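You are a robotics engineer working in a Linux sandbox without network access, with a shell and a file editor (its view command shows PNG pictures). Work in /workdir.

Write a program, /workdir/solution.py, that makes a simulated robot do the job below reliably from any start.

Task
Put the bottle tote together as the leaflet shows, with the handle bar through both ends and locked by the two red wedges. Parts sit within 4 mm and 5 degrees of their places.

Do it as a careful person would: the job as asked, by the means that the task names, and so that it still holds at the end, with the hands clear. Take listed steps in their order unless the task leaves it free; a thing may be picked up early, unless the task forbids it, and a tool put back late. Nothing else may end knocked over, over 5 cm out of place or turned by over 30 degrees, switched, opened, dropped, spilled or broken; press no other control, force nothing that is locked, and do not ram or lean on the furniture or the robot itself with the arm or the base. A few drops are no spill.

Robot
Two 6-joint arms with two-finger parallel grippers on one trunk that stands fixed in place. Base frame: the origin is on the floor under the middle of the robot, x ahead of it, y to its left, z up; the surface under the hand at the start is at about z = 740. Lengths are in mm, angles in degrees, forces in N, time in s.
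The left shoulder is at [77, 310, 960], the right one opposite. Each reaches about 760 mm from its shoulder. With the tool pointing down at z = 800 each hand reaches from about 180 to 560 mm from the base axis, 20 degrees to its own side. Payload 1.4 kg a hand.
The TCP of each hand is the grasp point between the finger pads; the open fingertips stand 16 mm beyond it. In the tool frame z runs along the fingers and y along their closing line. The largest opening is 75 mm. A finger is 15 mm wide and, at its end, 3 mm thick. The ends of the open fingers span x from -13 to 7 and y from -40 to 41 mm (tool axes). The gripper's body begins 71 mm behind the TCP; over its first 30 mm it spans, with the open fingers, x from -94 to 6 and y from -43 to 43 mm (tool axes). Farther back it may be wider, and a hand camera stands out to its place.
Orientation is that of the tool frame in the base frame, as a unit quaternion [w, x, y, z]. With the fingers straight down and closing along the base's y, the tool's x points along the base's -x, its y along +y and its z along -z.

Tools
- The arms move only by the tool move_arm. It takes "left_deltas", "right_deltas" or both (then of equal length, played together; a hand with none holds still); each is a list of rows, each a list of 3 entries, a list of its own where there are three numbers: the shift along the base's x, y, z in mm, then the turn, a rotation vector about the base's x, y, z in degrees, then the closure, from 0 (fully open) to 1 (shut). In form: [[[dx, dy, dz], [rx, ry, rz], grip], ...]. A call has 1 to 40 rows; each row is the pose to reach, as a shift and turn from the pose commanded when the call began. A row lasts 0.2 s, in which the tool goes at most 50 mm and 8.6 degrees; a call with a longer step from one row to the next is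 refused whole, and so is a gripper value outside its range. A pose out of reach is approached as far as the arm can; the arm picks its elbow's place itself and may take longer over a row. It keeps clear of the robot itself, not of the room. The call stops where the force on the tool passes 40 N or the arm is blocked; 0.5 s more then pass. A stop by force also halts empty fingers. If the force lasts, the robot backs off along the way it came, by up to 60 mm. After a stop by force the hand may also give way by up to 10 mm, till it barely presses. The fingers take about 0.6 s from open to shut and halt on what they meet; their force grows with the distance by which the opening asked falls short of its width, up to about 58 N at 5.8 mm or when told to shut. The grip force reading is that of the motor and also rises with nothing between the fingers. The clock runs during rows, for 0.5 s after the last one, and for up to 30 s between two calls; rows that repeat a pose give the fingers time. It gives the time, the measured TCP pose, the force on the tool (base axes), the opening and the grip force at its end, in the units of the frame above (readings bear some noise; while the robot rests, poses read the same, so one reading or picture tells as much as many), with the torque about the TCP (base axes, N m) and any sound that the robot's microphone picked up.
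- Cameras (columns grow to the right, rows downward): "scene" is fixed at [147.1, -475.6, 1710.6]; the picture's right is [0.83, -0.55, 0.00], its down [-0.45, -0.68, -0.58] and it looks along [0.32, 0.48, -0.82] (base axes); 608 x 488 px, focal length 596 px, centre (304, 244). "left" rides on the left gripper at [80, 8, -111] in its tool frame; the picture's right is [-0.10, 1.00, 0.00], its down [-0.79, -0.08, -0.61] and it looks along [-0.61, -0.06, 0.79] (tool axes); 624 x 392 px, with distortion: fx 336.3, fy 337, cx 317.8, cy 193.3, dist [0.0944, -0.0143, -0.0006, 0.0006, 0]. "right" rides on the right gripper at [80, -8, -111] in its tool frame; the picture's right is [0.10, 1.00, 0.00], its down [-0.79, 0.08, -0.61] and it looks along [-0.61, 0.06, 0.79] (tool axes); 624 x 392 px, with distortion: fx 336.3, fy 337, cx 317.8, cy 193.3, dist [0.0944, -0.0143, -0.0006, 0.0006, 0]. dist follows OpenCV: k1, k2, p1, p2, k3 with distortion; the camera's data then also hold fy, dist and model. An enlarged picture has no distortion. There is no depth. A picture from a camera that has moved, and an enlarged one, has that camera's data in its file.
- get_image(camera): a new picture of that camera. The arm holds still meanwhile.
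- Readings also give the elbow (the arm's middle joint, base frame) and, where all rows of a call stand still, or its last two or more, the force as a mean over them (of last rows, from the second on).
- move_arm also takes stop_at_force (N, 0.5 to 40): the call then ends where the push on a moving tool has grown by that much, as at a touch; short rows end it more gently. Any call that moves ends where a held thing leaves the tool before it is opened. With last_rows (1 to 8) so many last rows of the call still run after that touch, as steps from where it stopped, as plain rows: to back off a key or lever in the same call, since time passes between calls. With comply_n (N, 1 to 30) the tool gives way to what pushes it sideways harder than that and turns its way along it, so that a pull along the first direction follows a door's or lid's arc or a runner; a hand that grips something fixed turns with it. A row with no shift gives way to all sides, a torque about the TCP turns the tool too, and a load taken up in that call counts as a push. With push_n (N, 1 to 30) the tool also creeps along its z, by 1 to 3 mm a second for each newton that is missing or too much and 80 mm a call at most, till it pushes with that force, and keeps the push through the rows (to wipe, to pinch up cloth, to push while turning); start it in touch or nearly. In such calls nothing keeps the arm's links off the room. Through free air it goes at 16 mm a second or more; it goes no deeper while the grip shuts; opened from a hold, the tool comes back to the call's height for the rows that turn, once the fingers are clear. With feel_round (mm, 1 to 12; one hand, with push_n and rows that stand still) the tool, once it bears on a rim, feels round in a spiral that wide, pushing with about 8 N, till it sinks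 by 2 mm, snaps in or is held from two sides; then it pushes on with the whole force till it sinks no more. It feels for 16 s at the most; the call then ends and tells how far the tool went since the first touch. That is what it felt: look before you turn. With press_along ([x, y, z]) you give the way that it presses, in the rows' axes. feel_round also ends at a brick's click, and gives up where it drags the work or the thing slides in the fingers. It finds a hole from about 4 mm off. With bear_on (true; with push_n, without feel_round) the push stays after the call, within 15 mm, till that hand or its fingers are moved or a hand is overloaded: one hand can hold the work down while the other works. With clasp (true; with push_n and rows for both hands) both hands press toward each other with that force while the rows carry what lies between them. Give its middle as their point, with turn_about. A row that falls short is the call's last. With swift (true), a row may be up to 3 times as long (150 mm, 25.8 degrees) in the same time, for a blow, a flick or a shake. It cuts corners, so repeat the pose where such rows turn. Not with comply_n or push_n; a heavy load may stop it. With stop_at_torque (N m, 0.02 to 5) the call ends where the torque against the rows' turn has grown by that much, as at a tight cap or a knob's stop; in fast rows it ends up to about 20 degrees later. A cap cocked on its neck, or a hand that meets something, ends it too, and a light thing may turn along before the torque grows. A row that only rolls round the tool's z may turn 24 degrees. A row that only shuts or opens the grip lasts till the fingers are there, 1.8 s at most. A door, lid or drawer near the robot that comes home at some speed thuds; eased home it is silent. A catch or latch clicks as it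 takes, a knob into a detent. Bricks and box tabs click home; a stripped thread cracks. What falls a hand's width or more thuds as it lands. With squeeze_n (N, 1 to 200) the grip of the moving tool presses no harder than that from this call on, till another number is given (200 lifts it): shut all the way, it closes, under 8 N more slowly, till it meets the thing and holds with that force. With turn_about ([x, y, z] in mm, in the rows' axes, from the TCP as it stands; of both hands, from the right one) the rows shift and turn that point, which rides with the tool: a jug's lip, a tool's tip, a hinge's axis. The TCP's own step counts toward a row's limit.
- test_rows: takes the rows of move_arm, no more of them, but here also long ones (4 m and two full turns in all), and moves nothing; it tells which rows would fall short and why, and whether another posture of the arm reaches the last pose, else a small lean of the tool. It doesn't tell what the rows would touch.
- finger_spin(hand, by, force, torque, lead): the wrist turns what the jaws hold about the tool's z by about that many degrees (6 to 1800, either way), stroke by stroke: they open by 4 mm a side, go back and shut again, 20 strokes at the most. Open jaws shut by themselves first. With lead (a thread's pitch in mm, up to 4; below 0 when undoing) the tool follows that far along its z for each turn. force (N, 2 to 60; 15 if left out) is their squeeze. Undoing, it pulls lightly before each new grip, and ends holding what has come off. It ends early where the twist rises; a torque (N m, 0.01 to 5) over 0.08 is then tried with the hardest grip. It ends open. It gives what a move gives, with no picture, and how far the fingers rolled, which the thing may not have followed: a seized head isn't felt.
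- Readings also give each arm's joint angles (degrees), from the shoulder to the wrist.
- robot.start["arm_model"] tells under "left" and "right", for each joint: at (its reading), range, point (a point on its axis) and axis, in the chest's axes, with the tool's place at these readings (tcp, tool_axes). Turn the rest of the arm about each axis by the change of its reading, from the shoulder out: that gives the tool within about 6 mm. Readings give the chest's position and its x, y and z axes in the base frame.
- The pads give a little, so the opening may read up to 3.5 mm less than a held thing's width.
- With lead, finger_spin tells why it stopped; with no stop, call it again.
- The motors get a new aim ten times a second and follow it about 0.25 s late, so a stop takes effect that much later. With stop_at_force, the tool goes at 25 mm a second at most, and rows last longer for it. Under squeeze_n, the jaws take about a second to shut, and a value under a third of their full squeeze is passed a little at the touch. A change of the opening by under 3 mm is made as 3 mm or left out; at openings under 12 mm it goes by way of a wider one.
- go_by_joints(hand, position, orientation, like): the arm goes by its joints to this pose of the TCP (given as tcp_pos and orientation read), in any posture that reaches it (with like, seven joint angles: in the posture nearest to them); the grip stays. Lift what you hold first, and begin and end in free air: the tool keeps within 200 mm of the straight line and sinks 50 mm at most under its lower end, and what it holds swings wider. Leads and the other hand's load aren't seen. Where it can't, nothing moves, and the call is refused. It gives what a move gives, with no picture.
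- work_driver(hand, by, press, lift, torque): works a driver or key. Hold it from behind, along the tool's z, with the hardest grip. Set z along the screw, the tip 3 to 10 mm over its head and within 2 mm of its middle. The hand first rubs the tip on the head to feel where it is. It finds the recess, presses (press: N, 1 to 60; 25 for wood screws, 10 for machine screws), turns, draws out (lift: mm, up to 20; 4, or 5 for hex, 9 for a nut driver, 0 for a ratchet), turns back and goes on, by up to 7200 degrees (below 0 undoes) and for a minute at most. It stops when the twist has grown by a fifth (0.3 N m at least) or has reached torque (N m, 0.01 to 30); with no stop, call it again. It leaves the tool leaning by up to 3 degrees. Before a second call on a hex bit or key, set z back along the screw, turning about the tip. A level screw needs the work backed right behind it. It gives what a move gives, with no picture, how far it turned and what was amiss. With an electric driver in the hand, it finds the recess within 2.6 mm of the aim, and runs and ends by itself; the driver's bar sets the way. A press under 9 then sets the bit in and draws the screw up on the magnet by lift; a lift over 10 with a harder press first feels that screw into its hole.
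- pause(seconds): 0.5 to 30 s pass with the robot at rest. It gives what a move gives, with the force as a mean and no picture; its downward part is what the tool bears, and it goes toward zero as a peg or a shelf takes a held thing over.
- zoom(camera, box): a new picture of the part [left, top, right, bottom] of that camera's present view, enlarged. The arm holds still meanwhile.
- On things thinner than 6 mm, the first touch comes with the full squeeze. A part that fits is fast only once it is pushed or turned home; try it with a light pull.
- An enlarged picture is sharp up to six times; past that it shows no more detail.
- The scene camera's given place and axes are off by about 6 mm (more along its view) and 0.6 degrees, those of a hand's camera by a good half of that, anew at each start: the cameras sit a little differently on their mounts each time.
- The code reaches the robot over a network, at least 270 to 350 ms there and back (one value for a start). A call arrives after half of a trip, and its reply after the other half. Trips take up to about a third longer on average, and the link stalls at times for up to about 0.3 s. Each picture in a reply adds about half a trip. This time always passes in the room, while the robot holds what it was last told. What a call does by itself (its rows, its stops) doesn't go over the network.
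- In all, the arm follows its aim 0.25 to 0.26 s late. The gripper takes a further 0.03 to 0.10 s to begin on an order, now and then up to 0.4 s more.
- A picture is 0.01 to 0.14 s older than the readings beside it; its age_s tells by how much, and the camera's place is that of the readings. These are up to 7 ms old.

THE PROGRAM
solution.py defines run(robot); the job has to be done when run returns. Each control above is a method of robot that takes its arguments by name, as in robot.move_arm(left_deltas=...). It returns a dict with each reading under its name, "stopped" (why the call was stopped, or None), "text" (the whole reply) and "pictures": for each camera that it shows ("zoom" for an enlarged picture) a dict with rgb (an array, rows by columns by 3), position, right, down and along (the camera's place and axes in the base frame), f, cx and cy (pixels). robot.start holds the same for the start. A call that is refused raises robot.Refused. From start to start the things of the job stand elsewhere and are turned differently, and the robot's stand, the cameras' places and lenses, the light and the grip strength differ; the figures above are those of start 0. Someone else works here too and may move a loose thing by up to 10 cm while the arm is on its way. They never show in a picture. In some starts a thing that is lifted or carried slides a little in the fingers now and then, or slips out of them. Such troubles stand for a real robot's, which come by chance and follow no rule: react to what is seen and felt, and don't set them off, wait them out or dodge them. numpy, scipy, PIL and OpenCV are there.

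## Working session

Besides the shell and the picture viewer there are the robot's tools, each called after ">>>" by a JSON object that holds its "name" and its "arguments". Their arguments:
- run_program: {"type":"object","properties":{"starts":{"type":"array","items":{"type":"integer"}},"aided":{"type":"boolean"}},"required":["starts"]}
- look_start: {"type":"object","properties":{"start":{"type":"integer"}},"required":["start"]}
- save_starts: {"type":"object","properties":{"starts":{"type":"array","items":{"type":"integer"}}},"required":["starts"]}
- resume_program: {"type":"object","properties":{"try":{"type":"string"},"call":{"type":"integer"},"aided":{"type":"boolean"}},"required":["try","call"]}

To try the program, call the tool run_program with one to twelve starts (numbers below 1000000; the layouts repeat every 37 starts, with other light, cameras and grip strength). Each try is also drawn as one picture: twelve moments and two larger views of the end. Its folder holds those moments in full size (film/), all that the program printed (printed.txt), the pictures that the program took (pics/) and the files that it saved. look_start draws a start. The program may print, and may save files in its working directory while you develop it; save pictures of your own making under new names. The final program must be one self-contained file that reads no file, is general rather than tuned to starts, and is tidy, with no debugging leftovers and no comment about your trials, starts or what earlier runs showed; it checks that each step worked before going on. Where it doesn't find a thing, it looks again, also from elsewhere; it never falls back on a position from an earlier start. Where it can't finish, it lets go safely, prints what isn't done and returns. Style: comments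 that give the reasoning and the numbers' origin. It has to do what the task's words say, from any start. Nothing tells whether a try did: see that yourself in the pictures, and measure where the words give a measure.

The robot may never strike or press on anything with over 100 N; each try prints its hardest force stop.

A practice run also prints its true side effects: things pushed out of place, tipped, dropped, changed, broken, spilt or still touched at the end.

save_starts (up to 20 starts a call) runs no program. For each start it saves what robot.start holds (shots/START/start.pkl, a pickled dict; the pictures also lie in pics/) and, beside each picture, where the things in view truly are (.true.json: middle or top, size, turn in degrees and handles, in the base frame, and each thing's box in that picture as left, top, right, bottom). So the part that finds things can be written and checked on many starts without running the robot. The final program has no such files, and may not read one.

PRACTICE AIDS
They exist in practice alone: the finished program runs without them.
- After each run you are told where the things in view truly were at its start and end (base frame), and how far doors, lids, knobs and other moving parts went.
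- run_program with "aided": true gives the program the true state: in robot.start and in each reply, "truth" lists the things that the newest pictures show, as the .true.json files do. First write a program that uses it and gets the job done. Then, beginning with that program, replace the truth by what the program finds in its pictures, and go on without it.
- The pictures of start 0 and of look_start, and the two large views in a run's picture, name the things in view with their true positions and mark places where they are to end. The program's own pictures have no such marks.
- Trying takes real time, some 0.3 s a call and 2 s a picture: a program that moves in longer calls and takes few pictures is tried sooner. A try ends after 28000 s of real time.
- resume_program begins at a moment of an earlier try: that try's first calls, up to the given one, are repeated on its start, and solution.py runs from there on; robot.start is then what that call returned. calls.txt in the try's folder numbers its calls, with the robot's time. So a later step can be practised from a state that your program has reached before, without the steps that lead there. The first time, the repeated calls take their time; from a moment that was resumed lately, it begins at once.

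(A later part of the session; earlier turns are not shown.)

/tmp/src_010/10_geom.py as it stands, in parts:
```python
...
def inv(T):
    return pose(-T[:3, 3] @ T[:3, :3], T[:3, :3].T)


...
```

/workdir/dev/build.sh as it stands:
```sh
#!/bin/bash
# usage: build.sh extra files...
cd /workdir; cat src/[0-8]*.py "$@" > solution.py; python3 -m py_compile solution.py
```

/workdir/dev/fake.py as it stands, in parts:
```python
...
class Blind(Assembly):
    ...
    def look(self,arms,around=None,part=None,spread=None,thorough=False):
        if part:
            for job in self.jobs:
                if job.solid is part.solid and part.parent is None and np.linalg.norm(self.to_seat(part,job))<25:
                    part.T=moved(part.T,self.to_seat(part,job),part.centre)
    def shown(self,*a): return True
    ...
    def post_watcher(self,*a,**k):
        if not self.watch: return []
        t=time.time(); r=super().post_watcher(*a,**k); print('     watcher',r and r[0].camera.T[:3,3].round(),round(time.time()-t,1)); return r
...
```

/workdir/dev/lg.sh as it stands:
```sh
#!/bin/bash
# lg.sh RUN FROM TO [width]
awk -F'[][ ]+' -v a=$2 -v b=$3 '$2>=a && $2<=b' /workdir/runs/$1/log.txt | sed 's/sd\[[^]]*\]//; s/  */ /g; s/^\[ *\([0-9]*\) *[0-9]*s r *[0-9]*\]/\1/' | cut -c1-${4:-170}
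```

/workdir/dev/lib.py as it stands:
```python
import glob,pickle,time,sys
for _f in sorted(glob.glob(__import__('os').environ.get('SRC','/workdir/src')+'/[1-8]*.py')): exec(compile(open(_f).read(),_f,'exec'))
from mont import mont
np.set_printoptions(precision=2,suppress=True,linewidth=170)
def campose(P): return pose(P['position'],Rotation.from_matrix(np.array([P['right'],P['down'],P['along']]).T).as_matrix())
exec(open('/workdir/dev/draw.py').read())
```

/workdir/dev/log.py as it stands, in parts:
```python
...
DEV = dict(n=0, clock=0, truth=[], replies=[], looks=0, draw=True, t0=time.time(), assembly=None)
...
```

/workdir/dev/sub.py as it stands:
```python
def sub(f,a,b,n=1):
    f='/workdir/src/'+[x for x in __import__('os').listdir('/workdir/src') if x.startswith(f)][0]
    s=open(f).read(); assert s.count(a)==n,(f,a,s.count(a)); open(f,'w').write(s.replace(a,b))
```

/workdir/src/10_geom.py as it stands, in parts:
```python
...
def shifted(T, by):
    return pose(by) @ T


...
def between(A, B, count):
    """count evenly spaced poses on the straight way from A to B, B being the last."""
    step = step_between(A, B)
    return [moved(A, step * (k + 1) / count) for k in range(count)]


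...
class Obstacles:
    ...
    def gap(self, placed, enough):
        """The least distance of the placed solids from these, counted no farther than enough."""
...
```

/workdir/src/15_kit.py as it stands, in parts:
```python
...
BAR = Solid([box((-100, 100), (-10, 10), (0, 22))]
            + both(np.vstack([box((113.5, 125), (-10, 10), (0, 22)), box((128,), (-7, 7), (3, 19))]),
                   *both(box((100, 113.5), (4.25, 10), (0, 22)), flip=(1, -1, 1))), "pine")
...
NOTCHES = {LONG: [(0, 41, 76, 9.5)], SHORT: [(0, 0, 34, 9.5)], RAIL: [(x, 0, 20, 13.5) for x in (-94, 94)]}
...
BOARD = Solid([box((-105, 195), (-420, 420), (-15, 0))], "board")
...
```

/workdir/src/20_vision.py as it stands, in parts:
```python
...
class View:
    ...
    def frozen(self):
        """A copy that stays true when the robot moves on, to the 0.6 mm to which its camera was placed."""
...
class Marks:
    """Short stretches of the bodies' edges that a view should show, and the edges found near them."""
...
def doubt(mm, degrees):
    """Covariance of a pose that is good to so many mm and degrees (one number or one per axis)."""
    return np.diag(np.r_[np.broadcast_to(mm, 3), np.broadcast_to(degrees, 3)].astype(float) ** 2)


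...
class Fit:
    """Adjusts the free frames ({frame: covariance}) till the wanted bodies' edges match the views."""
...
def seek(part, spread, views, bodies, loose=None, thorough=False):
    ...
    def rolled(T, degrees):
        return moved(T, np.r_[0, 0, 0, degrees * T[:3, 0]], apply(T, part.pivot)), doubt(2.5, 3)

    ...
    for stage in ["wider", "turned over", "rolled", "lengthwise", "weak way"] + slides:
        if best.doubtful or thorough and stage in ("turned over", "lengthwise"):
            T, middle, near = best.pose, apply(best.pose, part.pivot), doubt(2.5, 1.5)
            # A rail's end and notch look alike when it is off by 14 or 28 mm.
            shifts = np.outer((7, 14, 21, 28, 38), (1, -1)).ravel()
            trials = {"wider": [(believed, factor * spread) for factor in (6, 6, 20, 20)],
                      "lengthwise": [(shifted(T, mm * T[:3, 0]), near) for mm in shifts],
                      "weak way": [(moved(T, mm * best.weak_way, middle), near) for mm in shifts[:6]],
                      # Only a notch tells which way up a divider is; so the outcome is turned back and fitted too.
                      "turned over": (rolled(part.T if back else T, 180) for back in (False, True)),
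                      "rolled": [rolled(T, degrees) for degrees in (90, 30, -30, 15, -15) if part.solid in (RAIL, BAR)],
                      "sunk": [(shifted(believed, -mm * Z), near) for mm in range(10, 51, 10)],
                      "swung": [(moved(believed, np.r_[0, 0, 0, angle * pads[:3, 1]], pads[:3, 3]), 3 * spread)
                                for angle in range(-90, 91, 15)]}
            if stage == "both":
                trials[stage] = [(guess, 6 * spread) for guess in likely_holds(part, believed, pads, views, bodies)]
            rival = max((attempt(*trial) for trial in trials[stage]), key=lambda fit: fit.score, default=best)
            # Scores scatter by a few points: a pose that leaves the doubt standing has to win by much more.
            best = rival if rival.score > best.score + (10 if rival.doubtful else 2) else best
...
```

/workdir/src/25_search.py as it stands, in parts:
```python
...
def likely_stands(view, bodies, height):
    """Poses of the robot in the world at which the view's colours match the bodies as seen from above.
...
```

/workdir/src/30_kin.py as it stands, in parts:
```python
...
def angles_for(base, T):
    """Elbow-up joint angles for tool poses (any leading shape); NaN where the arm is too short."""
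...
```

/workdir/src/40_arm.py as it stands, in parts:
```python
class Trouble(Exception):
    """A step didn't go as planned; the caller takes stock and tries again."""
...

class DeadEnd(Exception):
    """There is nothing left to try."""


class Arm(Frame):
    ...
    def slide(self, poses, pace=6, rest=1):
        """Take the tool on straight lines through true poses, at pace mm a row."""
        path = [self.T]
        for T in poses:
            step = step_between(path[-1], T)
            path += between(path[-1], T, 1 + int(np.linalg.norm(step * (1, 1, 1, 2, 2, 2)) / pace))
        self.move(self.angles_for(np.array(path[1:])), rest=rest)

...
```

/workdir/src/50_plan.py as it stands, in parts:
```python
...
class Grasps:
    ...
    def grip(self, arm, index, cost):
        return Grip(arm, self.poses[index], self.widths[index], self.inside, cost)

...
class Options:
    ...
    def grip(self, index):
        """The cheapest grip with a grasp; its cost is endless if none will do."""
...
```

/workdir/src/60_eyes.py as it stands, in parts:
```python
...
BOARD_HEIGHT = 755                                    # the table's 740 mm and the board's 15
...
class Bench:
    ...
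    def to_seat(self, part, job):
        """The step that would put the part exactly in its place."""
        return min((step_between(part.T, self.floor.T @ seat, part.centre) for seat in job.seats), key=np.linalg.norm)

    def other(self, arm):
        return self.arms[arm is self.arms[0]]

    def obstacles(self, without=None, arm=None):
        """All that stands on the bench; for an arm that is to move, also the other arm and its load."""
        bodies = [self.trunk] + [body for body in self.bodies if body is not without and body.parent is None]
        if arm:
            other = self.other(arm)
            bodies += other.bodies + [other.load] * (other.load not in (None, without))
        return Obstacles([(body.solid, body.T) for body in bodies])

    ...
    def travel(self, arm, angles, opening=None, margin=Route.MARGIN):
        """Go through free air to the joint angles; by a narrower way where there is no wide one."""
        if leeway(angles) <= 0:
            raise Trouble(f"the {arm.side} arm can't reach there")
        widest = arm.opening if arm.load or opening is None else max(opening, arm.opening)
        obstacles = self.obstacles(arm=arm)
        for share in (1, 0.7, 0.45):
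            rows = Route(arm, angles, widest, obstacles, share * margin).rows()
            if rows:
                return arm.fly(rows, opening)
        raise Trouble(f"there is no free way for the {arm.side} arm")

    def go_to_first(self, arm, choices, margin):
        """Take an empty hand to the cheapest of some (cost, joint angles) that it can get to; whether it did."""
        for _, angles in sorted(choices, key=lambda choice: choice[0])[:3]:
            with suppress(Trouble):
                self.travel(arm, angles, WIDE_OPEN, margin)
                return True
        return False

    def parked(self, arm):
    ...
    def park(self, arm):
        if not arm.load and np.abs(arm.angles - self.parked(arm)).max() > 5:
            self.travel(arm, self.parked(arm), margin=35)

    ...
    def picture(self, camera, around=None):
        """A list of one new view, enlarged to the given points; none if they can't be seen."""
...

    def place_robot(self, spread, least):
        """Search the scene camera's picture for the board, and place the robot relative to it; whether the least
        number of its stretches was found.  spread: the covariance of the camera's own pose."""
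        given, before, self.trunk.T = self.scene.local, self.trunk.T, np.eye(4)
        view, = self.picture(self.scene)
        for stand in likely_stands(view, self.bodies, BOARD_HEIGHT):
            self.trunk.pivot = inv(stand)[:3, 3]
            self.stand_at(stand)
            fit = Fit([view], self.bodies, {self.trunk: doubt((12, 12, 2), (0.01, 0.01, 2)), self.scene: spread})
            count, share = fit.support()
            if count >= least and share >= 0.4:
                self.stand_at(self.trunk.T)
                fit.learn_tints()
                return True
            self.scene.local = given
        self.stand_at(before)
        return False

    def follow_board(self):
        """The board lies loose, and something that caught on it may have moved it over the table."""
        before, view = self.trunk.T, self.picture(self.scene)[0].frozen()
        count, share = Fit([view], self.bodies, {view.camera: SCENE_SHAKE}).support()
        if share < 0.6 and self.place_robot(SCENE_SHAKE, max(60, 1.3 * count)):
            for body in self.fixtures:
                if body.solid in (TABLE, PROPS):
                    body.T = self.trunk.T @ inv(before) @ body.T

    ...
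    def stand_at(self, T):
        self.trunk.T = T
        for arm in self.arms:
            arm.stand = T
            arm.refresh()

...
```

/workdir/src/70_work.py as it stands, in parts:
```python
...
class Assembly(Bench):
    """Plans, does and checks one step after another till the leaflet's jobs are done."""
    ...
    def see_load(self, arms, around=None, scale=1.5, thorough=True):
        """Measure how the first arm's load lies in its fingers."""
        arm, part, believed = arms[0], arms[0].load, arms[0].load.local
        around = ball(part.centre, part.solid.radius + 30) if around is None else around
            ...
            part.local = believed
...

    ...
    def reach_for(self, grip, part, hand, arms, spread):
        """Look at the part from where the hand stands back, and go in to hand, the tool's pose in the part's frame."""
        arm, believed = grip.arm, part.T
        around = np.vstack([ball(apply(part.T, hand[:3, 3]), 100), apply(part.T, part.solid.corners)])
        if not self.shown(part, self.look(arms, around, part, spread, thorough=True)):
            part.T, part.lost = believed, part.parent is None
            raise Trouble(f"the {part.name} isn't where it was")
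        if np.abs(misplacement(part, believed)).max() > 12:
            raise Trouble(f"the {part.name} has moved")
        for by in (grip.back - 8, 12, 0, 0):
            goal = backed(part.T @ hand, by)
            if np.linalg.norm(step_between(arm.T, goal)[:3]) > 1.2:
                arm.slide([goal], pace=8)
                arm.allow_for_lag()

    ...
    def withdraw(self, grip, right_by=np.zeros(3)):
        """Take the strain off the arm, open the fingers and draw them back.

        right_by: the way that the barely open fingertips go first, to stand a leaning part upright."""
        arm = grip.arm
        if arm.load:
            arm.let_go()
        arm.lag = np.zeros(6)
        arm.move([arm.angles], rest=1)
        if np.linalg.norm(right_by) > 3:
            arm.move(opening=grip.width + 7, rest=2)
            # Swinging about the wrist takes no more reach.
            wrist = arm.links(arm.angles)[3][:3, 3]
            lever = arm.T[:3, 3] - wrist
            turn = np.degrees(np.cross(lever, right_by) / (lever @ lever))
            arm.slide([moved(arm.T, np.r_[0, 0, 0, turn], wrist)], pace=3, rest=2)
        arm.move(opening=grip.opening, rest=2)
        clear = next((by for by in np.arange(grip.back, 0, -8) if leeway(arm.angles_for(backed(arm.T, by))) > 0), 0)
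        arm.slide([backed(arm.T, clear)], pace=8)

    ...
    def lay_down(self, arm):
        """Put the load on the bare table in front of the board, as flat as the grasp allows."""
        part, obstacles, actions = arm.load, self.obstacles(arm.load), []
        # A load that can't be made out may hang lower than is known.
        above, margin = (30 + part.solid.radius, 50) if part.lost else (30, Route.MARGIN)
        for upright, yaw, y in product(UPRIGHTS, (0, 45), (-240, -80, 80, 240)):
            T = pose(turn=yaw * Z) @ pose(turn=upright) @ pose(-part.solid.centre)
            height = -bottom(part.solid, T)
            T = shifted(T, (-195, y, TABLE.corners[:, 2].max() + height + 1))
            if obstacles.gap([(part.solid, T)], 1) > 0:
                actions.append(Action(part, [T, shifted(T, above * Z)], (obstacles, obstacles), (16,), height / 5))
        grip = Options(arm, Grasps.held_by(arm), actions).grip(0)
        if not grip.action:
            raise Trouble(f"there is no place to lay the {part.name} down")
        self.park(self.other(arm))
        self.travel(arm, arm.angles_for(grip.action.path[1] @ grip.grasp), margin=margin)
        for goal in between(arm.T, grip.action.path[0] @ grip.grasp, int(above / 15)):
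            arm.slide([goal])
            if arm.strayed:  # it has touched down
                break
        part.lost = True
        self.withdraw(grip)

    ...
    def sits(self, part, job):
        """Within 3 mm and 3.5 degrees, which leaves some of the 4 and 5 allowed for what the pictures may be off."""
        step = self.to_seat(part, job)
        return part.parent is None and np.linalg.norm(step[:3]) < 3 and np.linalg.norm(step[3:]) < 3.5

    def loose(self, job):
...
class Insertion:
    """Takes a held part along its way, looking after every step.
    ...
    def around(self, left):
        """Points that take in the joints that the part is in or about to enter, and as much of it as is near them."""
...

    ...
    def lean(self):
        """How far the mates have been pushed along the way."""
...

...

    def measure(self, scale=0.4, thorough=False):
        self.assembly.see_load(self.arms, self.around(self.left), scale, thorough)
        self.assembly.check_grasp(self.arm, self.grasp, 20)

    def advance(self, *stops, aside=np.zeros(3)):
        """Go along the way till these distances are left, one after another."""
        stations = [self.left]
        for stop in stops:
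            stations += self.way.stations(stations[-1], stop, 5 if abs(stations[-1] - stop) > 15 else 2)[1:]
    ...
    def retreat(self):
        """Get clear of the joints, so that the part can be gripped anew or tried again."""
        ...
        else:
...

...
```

```bash
cd /workdir && cp -r src dev/src_025 && python3 - <<'E'
import sys; sys.path.insert(0,'dev')
from sub import sub
# 1. enlarged board pictures
sub('60','''    def place_robot(self, spread, least):
''','''    def board_view(self):
        """The scene camera may stand so far off that the board's edges are too short unless they are enlarged."""
        return (self.picture(self.scene, 1.15 * BOARD.corners) or self.picture(self.scene))[0]

    def place_robot(self, spread, least):
''')
sub('60','''        view, = self.picture(self.scene)
        for stand in likely_stands(view, self.bodies, BOARD_HEIGHT):
            self.trunk.pivot = inv(stand)[:3, 3]
            self.stand_at(stand)
            fit = Fit([view], self.bodies, {self.trunk: doubt((12, 12, 2), (0.01, 0.01, 2)), self.scene: spread})
''','''        for stand in likely_stands(*self.picture(self.scene), self.bodies, BOARD_HEIGHT):
            self.trunk.pivot = inv(stand)[:3, 3]
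            self.stand_at(stand)
            free = {self.trunk: doubt((12, 12, 2), (0.01, 0.01, 2)), self.scene: spread}
            fit = Fit([self.board_view()], self.bodies, free)
''')
sub('60','''self.trunk.T, self.picture(self.scene)[0].frozen()''','''self.trunk.T, self.board_view().frozen()''')
# 2. only notched plates are tried upside down
sub('20','''                      # Only a notch tells which way up a divider is; so the outcome is turned back and fitted too.
                      "turned over": (rolled(part.T if back else T, 180) for back in (False, True)),
''','''                      # Only a notch tells which way up a divider is; so the outcome is turned back and fitted too.
                      "turned over": (rolled(part.T if back else T, 180) for back in (0, 1) if part.solid in NOTCHES),
''')
# 3. leaning under a held part
sub('70','''        """Within 3 mm and 3.5 degrees, which leaves some of the 4 and 5 allowed for what the pictures may be off."""
        step = self.to_seat(part, job)
''','''        """Within 3 mm and 3.5 degrees, which leaves some of the 4 and 5 allowed for what the pictures may be off.
        Twice that will do while a hand holds the next part, which may be making this one lean."""
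        step = self.to_seat(part, job) / (2 if self.holder else 1)
''')
# 4. setting a load down where there is no way
sub('40','''class DeadEnd(Exception):''','''class NoWay(Trouble):
    """No move has been found that takes the hand where it should go."""


class DeadEnd(Exception):''')
sub('60','''raise Trouble(f"the {arm.side} arm can't reach there")''','''raise NoWay(f"the {arm.side} arm can't reach there")''')
sub('60','''raise Trouble(f"there is no free way''','''raise NoWay(f"there is no free way''')
sub('70','''        """Put the load on the bare table in front of the board, as flat as the grasp allows."""
''','''        """Put the load on the bare table in front of the board, as flat as the grasp allows.  Where there is no way
        there, as for a bar that is in its windows, it is set down on whatever is below it."""
''')
sub('70','''        if not grip.action:
            raise Trouble(f"there is no place to lay the {part.name} down")
        self.park(self.other(arm))
        self.travel(arm, arm.angles_for(grip.action.path[1] @ grip.grasp), margin=margin)
        for goal in between(arm.T, grip.action.path[0] @ grip.grasp, int(above / 15)):
            arm.slide([goal])
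            if arm.strayed:  # it has touched down
                break
''','''        with suppress(NoWay):
            self.park(self.other(arm))
        with suppress(NoWay):
            if grip.action:
                self.travel(arm, arm.angles_for(grip.action.path[1] @ grip.grasp), margin=margin)
        depth = next((mm for mm in range(600) if obstacles.gap([(part.solid, shifted(part.T, -mm * Z))], 2) < 1), None)
        if depth is None:
            raise Trouble(f"there is no place to lay the {part.name} down")
        for goal in between(arm.T, shifted(arm.T, -depth * Z), 1 + depth // 16):
            arm.slide([goal])
            if arm.strayed:  # it has touched down
                break
''')
# 5. the first trouble is the one that is told
sub('70','''            if arm.load:
                insertion.retreat()
            raise
''','''            with suppress(Trouble):
                if arm.load:
                    insertion.retreat()
            raise
''')
# 6. a hidden part
sub('70','''        if not self.shown(part, self.look(arms, around, part, spread, thorough=True)):
            part.T, part.lost = believed, part.parent is None
            raise Trouble(f"the {part.name} isn't where it was")
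''','''        fit = self.look(arms, around, part, spread, thorough=True)
        if not self.shown(part, fit):
            part.T = believed
            # One wedge may hide the other, which is then taken where it was last seen.
            hidden = sum(len(Marks(view, self.bodies, [part]).owner) for view in fit.views) < 6
            if part.parent or not (hidden and arm.sighted):
                part.lost = part.parent is None
                raise Trouble(f"the {part.name} isn't where it was")
''')
# 7. a second opinion
sub('70','''    def measure(self, scale=0.4, thorough=False):
        self.assembly.see_load(self.arms, self.around(self.left), scale, thorough)
''','''    def measure(self, scale=0.4, thorough=False):
        """See how the part and its mates lie; from a second place if it can't be made out from the first."""
        try:
            self.assembly.see_load(self.arms, self.around(self.left), scale, thorough)
        except Trouble:
            self.post_watcher(self.watched, elsewhere=True)
            self.assembly.see_load(self.arms, self.around(self.left))
''')
E
awk 'length>120{print FILENAME": "FNR}' src/*.py; cd dev && OMP_NUM_THREADS=1 python3 fake.py 475 50 | tail -5; cat inject2.py | head -60
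```

```text
   wedge take left wedge 2 cost 2.0 act 0.0 at [-2.  0. 66.] z [ 0.94  0.   -0.34] x [-0.3  0.  -0.9] open 34 t 1.6
   wedge put  left wedge 2 cost 1.4 act 0.0 at [-2.  0. 66.] z [ 0.94  0.   -0.34] x [-0.3  0.  -0.9] open 29 t 0.4
   wedge take left wedge 1 cost 1.6 act 0.0 at [-3.  0. 67.] z [ 0.64  0.   -0.77] x [-0.8  0.  -0.6] open 34 t 0.7
   wedge put  left wedge 1 cost 1.8 act 0.0 at [-3. -0. 67.] z [ 0.64  0.   -0.77] x [-0.8  0.  -0.6] open 29 t 0.4
calls 137 rows 1371 time 53


# ======================= development: false beliefs about the load, as after an unnoticed slide =======================
LIMIT = 1300
real_take_up = Assembly.take_up
DEV['fooled'] = set()


def fooling_take_up(self, grip):
    real_take_up(self, grip)
    if 'rng' not in DEV:
        DEV['rng'] = np.random.default_rng(int(abs(self.robot.start['left_tcp_pos'][0] * 10 + self.robot.start['right_tcp_pos'][2] * 1000)))
    rng, arm = DEV['rng'], grip.arm
    part = arm.load
    if part and not grip.inside and part.name not in DEV['fooled'] and len(DEV['fooled']) < 2 and rng.random() < 0.2:
        DEV['fooled'].add(part.name)
        pads = arm.T @ pose(6 * Z)
        for _ in range(300):
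            step = np.r_[unit(Z - pads[:3, 1] * pads[2, 1]) * rng.uniform(0, part.solid.radius / 2), pads[:3, 1] * rng.uniform(-25, 25)]
            T = moved(part.T, step, pads[:3, 3])
            if part.solid.distance(apply(inv(T), pads[:3, 3])) < -2 and Obstacles([(PALM, arm.T)]).gap([(part.solid, T)], 5) > 0 and bottom(part.solid, T) > bottom(part.solid, part.T):
                say('INJECTED SLIDE of', part.name, step)
                real_print(f"[{DEV['n']}] (injected slide)")
                part.T = T
                break


Assembly.take_up = fooling_take_up
```

```bash
cd /workdir && cat > dev/inject3.py <<'E'


# ======================= development: the bar gets stuck in its windows with no plan =======================
LIMIT = 1000
real_measure, real_retreat, real_plan = Insertion.measure, Insertion.retreat, Assembly.plan
DEV['stuck'] = 0


def stuck_measure(self, *a, **k):
    real_measure(self, *a, **k)
    at = 36 if self.arm.robot.start['pictures']['scene']['f'] > 600 else 130
    if self.part.solid is BAR and not DEV['stuck'] and self.left < at:
        DEV['stuck'] = 1
        raise Trouble(f'(injected at left {self.left:.0f})')


def stuck_retreat(self):
    if DEV['stuck'] != 1:
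        real_retreat(self)


def stuck_plan(self, *a, **k):
    if DEV['stuck'] == 1:
        DEV['stuck'] = 2
        return None
    return real_plan(self, *a, **k)


Insertion.measure, Insertion.retreat, Assembly.plan = stuck_measure, stuck_retreat, stuck_plan
E
dev/build.sh dev/log.py dev/inject3.py
```

```text
(no output)
```

>>> {"name": "run_program", "arguments": {"starts": [22,21,24,28], "aided": true}}

```text
start 22: the program ran to its end; ended at 1520 s after 505 calls; force stops 0; side effects: none; picture: runs/028_start22/film.png
truly, at the start (base frame, mm): tote end middle [460.0, 370.0, 849.0], turned 0.0 degrees; tote end middle [460.0, 305.0, 849.0], turned 0.0 degrees; long divider middle [505.0, -230.0, 793.0], turned -90.0 degrees; short divider middle [450.0, 240.0, 789.0], turned 0.0 degrees; side rail middle [395.0, -230.0, 775.0], turned -90.0 degrees; side rail middle [450.0, -230.0, 775.0], turned -90.0 degrees; handle bar middle [640.0, -230.0, 778.0], turned -90.0 degrees; tusk wedge middle [405.0, 435.0, 790.0], turned 0.0 degrees; tusk wedge middle [475.0, 435.0, 790.0], turned 0.0 degrees
truly, at the end (base frame, mm): tote end middle [475.0, -43.0, 859.0], turned 0.0 degrees; tote end middle [475.0, 145.0, 859.0], turned 0.0 degrees; long divider middle [475.0, 52.0, 803.0], turned -90.0 degrees; short divider middle [475.0, 52.0, 807.0], turned 0.0 degrees; side rail middle [407.0, 51.0, 833.0], turned 90.0 degrees; side rail middle [543.0, 51.0, 833.0], turned -90.0 degrees; handle bar middle [475.0, 50.0, 926.0], turned -90.0 degrees; tusk wedge middle [476.0, 157.0, 939.0], turned 0.0 degrees; tusk wedge middle [475.0, -57.0, 939.0], turned 0.0 degrees
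[189] the part slipped out of the fingers
[362] (injected at left 35)
[366] there is no grasp that gets the handle bar to its place

start 21: the program ran to its end; ended at 1367 s after 492 calls; force stops 0; side effects: none; picture: runs/028_start21/film.png
truly, at the start (base frame, mm): tote end middle [460.0, 320.0, 849.0], turned 0.0 degrees; tote end middle [460.0, 255.0, 849.0], turned 0.0 degrees; long divider middle [505.0, -280.0, 793.0], turned -90.0 degrees; short divider middle [450.0, 190.0, 789.0], turned 0.0 degrees; side rail middle [395.0, -280.0, 775.0], turned -90.0 degrees; side rail middle [450.0, -280.0, 775.0], turned -90.0 degrees; handle bar middle [640.0, -280.0, 778.0], turned -90.0 degrees; tusk wedge middle [405.0, 385.0, 790.0], turned 0.0 degrees; tusk wedge middle [475.0, 385.0, 790.0], turned 0.0 degrees
truly, at the end (base frame, mm): tote end middle [476.0, 95.0, 859.0], turned 0.0 degrees; tote end middle [476.0, -94.0, 859.0], turned 0.0 degrees; long divider middle [476.0, 1.0, 803.0], turned -90.0 degrees; short divider middle [476.0, 0.0, 807.0], turned 0.0 degrees; side rail middle [544.0, 0.0, 833.0], turned -90.0 degrees; side rail middle [408.0, 0.0, 833.0], turned -90.0 degrees; handle bar middle [476.0, 0.0, 926.0], turned -90.0 degrees; tusk wedge middle [477.0, 107.0, 939.0], turned -1.0 degrees; tusk wedge middle [476.0, -107.0, 939.0], turned -1.0 degrees
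[327] (injected at left 123)
[333] there is no grasp that gets the handle bar to its place

start 24: the program ran to its end; ended at 1420 s after 527 calls; force stops 0; side effects: none; picture: runs/028_start24/film.png
truly, at the start (base frame, mm): tote end middle [460.0, 320.0, 849.0], turned 0.0 degrees; tote end middle [460.0, 255.0, 849.0], turned 0.0 degrees; long divider middle [505.0, -280.0, 793.0], turned -90.0 degrees; short divider middle [450.0, 190.0, 789.0], turned 0.0 degrees; side rail middle [395.0, -280.0, 775.0], turned -90.0 degrees; side rail middle [450.0, -280.0, 775.0], turned -90.0 degrees; handle bar middle [640.0, -280.0, 778.0], turned -90.0 degrees; tusk wedge middle [405.0, 385.0, 790.0], turned 0.0 degrees; tusk wedge middle [475.0, 385.0, 790.0], turned 0.0 degrees; tote floor middle [475.0, 0.0, 764.0], turned -90.0 degrees; tote board middle [520.0, 0.0, 764.0], turned -90.0 degrees
truly, at the end (base frame, mm): tote end middle [476.0, 93.0, 859.0], turned 0.0 degrees; tote end middle [476.0, -94.0, 859.0], turned 0.0 degrees; long divider middle [476.0, -1.0, 803.0], turned -90.0 degrees; short divider middle [476.0, -1.0, 807.0], turned 0.0 degrees; side rail middle [543.0, 0.0, 833.0], turned -90.0 degrees; side rail middle [408.0, 0.0, 833.0], turned -90.0 degrees; handle bar middle [476.0, 0.0, 926.0], turned -90.0 degrees; tusk wedge middle [477.0, 107.0, 939.0], turned 0.0 degrees; tusk wedge middle [476.0, -107.0, 939.0], turned -1.0 degrees
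[381] (injected at left 35)
[388] there is no grasp that gets the handle bar to its place

start 28: the program ran to its end; ended at 1328 s after 486 calls; force stops 0; side effects: none; picture: runs/028_start28/film.png
truly, at the start (base frame, mm): tote end middle [460.0, 320.0, 849.0], turned 0.0 degrees; tote end middle [460.0, 255.0, 849.0], turned 0.0 degrees; long divider middle [505.0, -280.0, 793.0], turned -90.0 degrees; short divider middle [450.0, 190.0, 789.0], turned 0.0 degrees; side rail middle [588.0, -314.0, 775.0], turned 101.0 degrees; side rail middle [450.0, -280.0, 775.0], turned -90.0 degrees; handle bar middle [640.0, -280.0, 778.0], turned -90.0 degrees; tusk wedge middle [405.0, 385.0, 790.0], turned 0.0 degrees; tusk wedge middle [475.0, 385.0, 790.0], turned 0.0 degrees
truly, at the end (base frame, mm): tote end middle [476.0, 94.0, 859.0], turned 0.0 degrees; tote end middle [475.0, -94.0, 859.0], turned 0.0 degrees; long divider middle [475.0, 1.0, 803.0], turned -90.0 degrees; short divider middle [476.0, 0.0, 807.0], turned 0.0 degrees; side rail middle [543.0, 0.0, 833.0], turned -90.0 degrees; side rail middle [407.0, 0.0, 833.0], turned -90.0 degrees; handle bar middle [475.0, 0.0, 926.0], turned -91.0 degrees; tusk wedge middle [477.0, 107.0, 939.0], turned -1.0 degrees; tusk wedge middle [474.0, -107.0, 939.0], turned -1.0 degrees
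[197] the right arm can't reach there
[327] (injected at left 120)
[333] there is no grasp that gets the handle bar to its place
```

```bash
cd /workdir; grep -E "stand|errors" runs/028_start22/log.txt | cut -c1-200 | head -4; dev/lg.sh 028_start28 180 215 190; echo; dev/lg.sh 028_start21 327 372 190 | grep -v advance | head -30
```

```text
[ 29   108s r   70] stand [456.9  66.9 754.4] floor [ 0.  0. -0.] yaw -0.0 up [ 0. -0.]
[ 29   108s r   70] left errors [ 1.1 -0.1  1.   1.8  0.  -3.9 -9.4 12.7 -0.7  2.6 -2.2  2.4 -0.2  0.4 -0.   0.  -0.   0.  -0.   0.  -0. ] tint [0.04, -0.03]
[ 29   108s r   70] right errors [  0.4  -0.1   0.2  -0.5   0.5  -0.  -16.1  12.3  -1.   -0.6   1.    1.3   0.2  -0.1  -0.   -0.   -0.    0.    0.   -0.    0. ] tint [-0.01, -0.0]
180 look l:268/0.89 r:136/0.97 | short divider 100/0.94 w0.88 [ 1. -0.4 52. ] yaw -0.1 up [-0.1 -0.1] ERR [-0. 0.6 0. ] yaw -0.1 truetilt 0
180 rail TAKE right rail 1 cost 2.3 act 0.0 at [15. 0. 42.] z [0.64, 0.0, -0.77] x [-0.8 0. -0.6] open 32 back 60.0
184 look r:132/0.95 s:84/0.90 | rail 1 52/0.93 w0.91 [ 113.1 -314.3 20.4] yaw -78.9 up [-0. -0.1] ERR [ 0.1 -0.3 0.4] yaw 0.1 truetilt 0
188 gripped 9.2 of 10.0 lag [-0. -0.2 0.2 -0.1 0. -0.1]
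190 look r:115/0.97 | rail 1 27/1.00 w1.00 [ 112. -314. 43.1] yaw -78.7 up [ 0. -0.3] ERR [ 0. 2. -0.9] yaw 0.3 truetilt 1
190 lifted rail 1 bottom 22.4
190 rail PUT right rail 1 cost 6.8 act 3.0 at [15. -0. 44.] z [0.64, 0.0, -0.77] x [-0.8 -0. -0.6] open 26 back 45.0
192 watcher [-198.8 0.6 217. ]
196 look r:92/0.94 l:277/0.93 s:75/0.94 | rail 1 119/0.98 w0.78 [ 70.2 1.8 136.5] yaw 89.9 up [-7.9 -0.1] ERR [0.2 0.8 0.5] yaw -0.1 truetilt 5
196 left 59.2 astray 3.0 mates [ -0.1 -94.2 103.5] [ 0. -0.] [ -0.4 94.2 103.5] [-0.1 0.1]
197 PRINT the right arm can't reach there
199 watcher [-63. 234.5 274.3]
203 look r:94/0.93 l:223/0.90 s:127/0.93 | rail 1 98/0.92 w0.84 [ 69.4 1.6 147.8] yaw 89.9 up [-6.7 -0.2] ERR [ 0.4 -0.4 -0.2] yaw -0.1 truetilt 5
203 rail PUT right rail 1 cost 11.8 act 6.0 at [13. -0. 43.] z [0.64, 0.02, -0.77] x [-0.8 0. -0.6] open 26 back 60.0
206 watcher [-231.7 -0.9 348.7]
210 look r:100/0.97 l:383/0.96 s:80/0.99 | rail 1 118/0.98 w0.86 [ 68.6 0. 135. ] yaw 90.3 up [-8.2 0.1] ERR [ 0.6 0. -0. ] yaw 0.3 truetilt 7
210 left 57.1 astray 1.2 mates [ -0.1 -94.4 103.5] [0.1 0.2] [ -0.2 94. 103.6] [0.1 0. ]
211 advance [45] -> left 43.1 astray 1.3
214 look r:104/0.95 l:188/0.96 s:75/0.95 | rail 1 97/0.98 w0.84 [ 68.5 -0.3 120. ] yaw 89.8 up [-7.8 0.3] ERR [ 0.5 0.7 -0. ] yaw -0.2 truetilt 6
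214 left 42.5 astray 1.3 mates [ -0.1 -94.2 103.5] [0. 0.2] [ -0.1 94. 103.6] [-0. 0.1]
215 advance [42 34] -> left 35.9 astray 0.3

327 look r:114/0.93 l:166/0.98 s:265/0.93 | bar 173/0.91 w0.58 [ 1.2 -120.9 170.9] yaw -90.1 up [0.3 0. ] ERR [ 0.2 -0.9 -1.1] yaw -0.1 truetilt 1
327 left 122.6 astray 1.0 mates [ 0.7 -92.7 103.3] [-0. 1.2] [ 0.2 94.3 103.5] [0. 0.2]
327 PRINT (injected at left 123)
329 watcher [-90.7 -86.1 459.3]
333 look r:115/0.92 l:510/0.91 s:228/0.89 | bar 173/0.89 w0.37 [ 0.8 -120. 171.3] yaw -90.1 up [0.9 0. ] ERR [-0.2 -1. -0.7] yaw -0.1 truetilt 1
333 PRINT there is no grasp that gets the handle bar to its place
340 look r:83/0.90
343 look l:111/0.63
344 spot bar True 3 [ 0.3 -121.4 168.6] yaw -90.7 up [-0.1 -6.4] ERR [ 0.3 -0.4 -0.4] yaw 0.3 truetilt 7
344 handle bar TAKE right bar cost 6.0 act 0.0 at [126. 0. 17.] z [-0.34, -0.0, -0.94] x [ 0.9 0. -0.3] open 42 back 45.0
348 look r:139/0.91 s:171/0.80 | bar 72/0.83 w0.51 [ 0.3 -121.4 168.8] yaw -90.7 up [-0.3 -6.5] ERR [ 0.3 -0.4 -0.2] yaw 0.3 truetilt 7
352 gripped 19.7 of 20.0 lag [ 0. 0. -0.1 0.1 -0. 0.1]
352 lifted bar bottom 141.7
352 handle bar PUT right bar cost 8.0 act 0.0 at [126. -0. 17.] z [-0.34, 0.0, -0.94] x [ 0.9 -0. -0.3] open 37 back 45.0
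353 watcher [-275.8 -16.4 305. ]
357 look r:129/0.91 l:170/0.94 s:258/0.93 | bar 105/0.85 w0.58 [ 0.1 -121.4 169. ] yaw -90.8 up [-0.2 -6.5] ERR [ 0.1 -0.4 -0. ] yaw 0.2 truetilt 7
357 left 123.1 astray 11.8 mates [ 0.4 -94.3 103.7] [ 0. -0.8] [ 0.3 94.2 103.5] [0.2 0.1]
362 look r:127/0.84 l:184/0.92 s:320/0.92 | bar 108/0.86 w0.50 [ 1. -73.4 172. ] yaw -90.0 up [-0.1 -0.3] ERR [ 0. -0.4 -0. ] yaw -0.0 truetilt 0
362 left 73.4 astray 1.0 mates [ 0.5 -93.6 103.6] [ 0. -0.3] [ 0.5 93.9 103.5] [ 0.1 -0.1]
367 FOLLOWED far end [ 0.7 -91.4 103.8] yaw 0.2 up [-0. 1.2] ERR [-0.3 0.6 -0.2] yaw 0.2 truetilt 1
367 FOLLOWED near end [ 0.4 95.4 103.7] yaw 0.1 up [0.1 0.9] ERR [-0.6 -0.6 -0.3] yaw 0.1 truetilt 1
367 look r:143/0.86 l:186/0.97 s:326/0.94 | bar 114/0.86 w0.56 [ 1.3 -44. 171.4] yaw -89.9 up [ 0.4 -0.1] ERR [ 0.3 -0. 0.4] yaw 0.1 truetilt 1
367 left 47.3 astray 0.7 mates [ 0.7 -91.4 103.8] [-0. 1.3] [ 0.4 95.4 103.7] [0.1 0.9]
372 look r:152/0.86 l:180/0.97 s:321/0.93 | bar 112/0.82 w0.43 [ 1.4 -29.2 171.8] yaw -89.9 up [0.1 0.1] ERR [ 0.4 -0.2 -0.2] yaw 0.1 truetilt 0
372 left 30.1 astray 0.5 mates [ 0.8 -93. 103.7] [-0. 0.1] [ 0.4 94.5 103.6] [0.1 0.1]
```

```bash
cd /workdir && cp -r src dev/src_028 && dev/build.sh dev/log.py
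```

```text
(no output)
```

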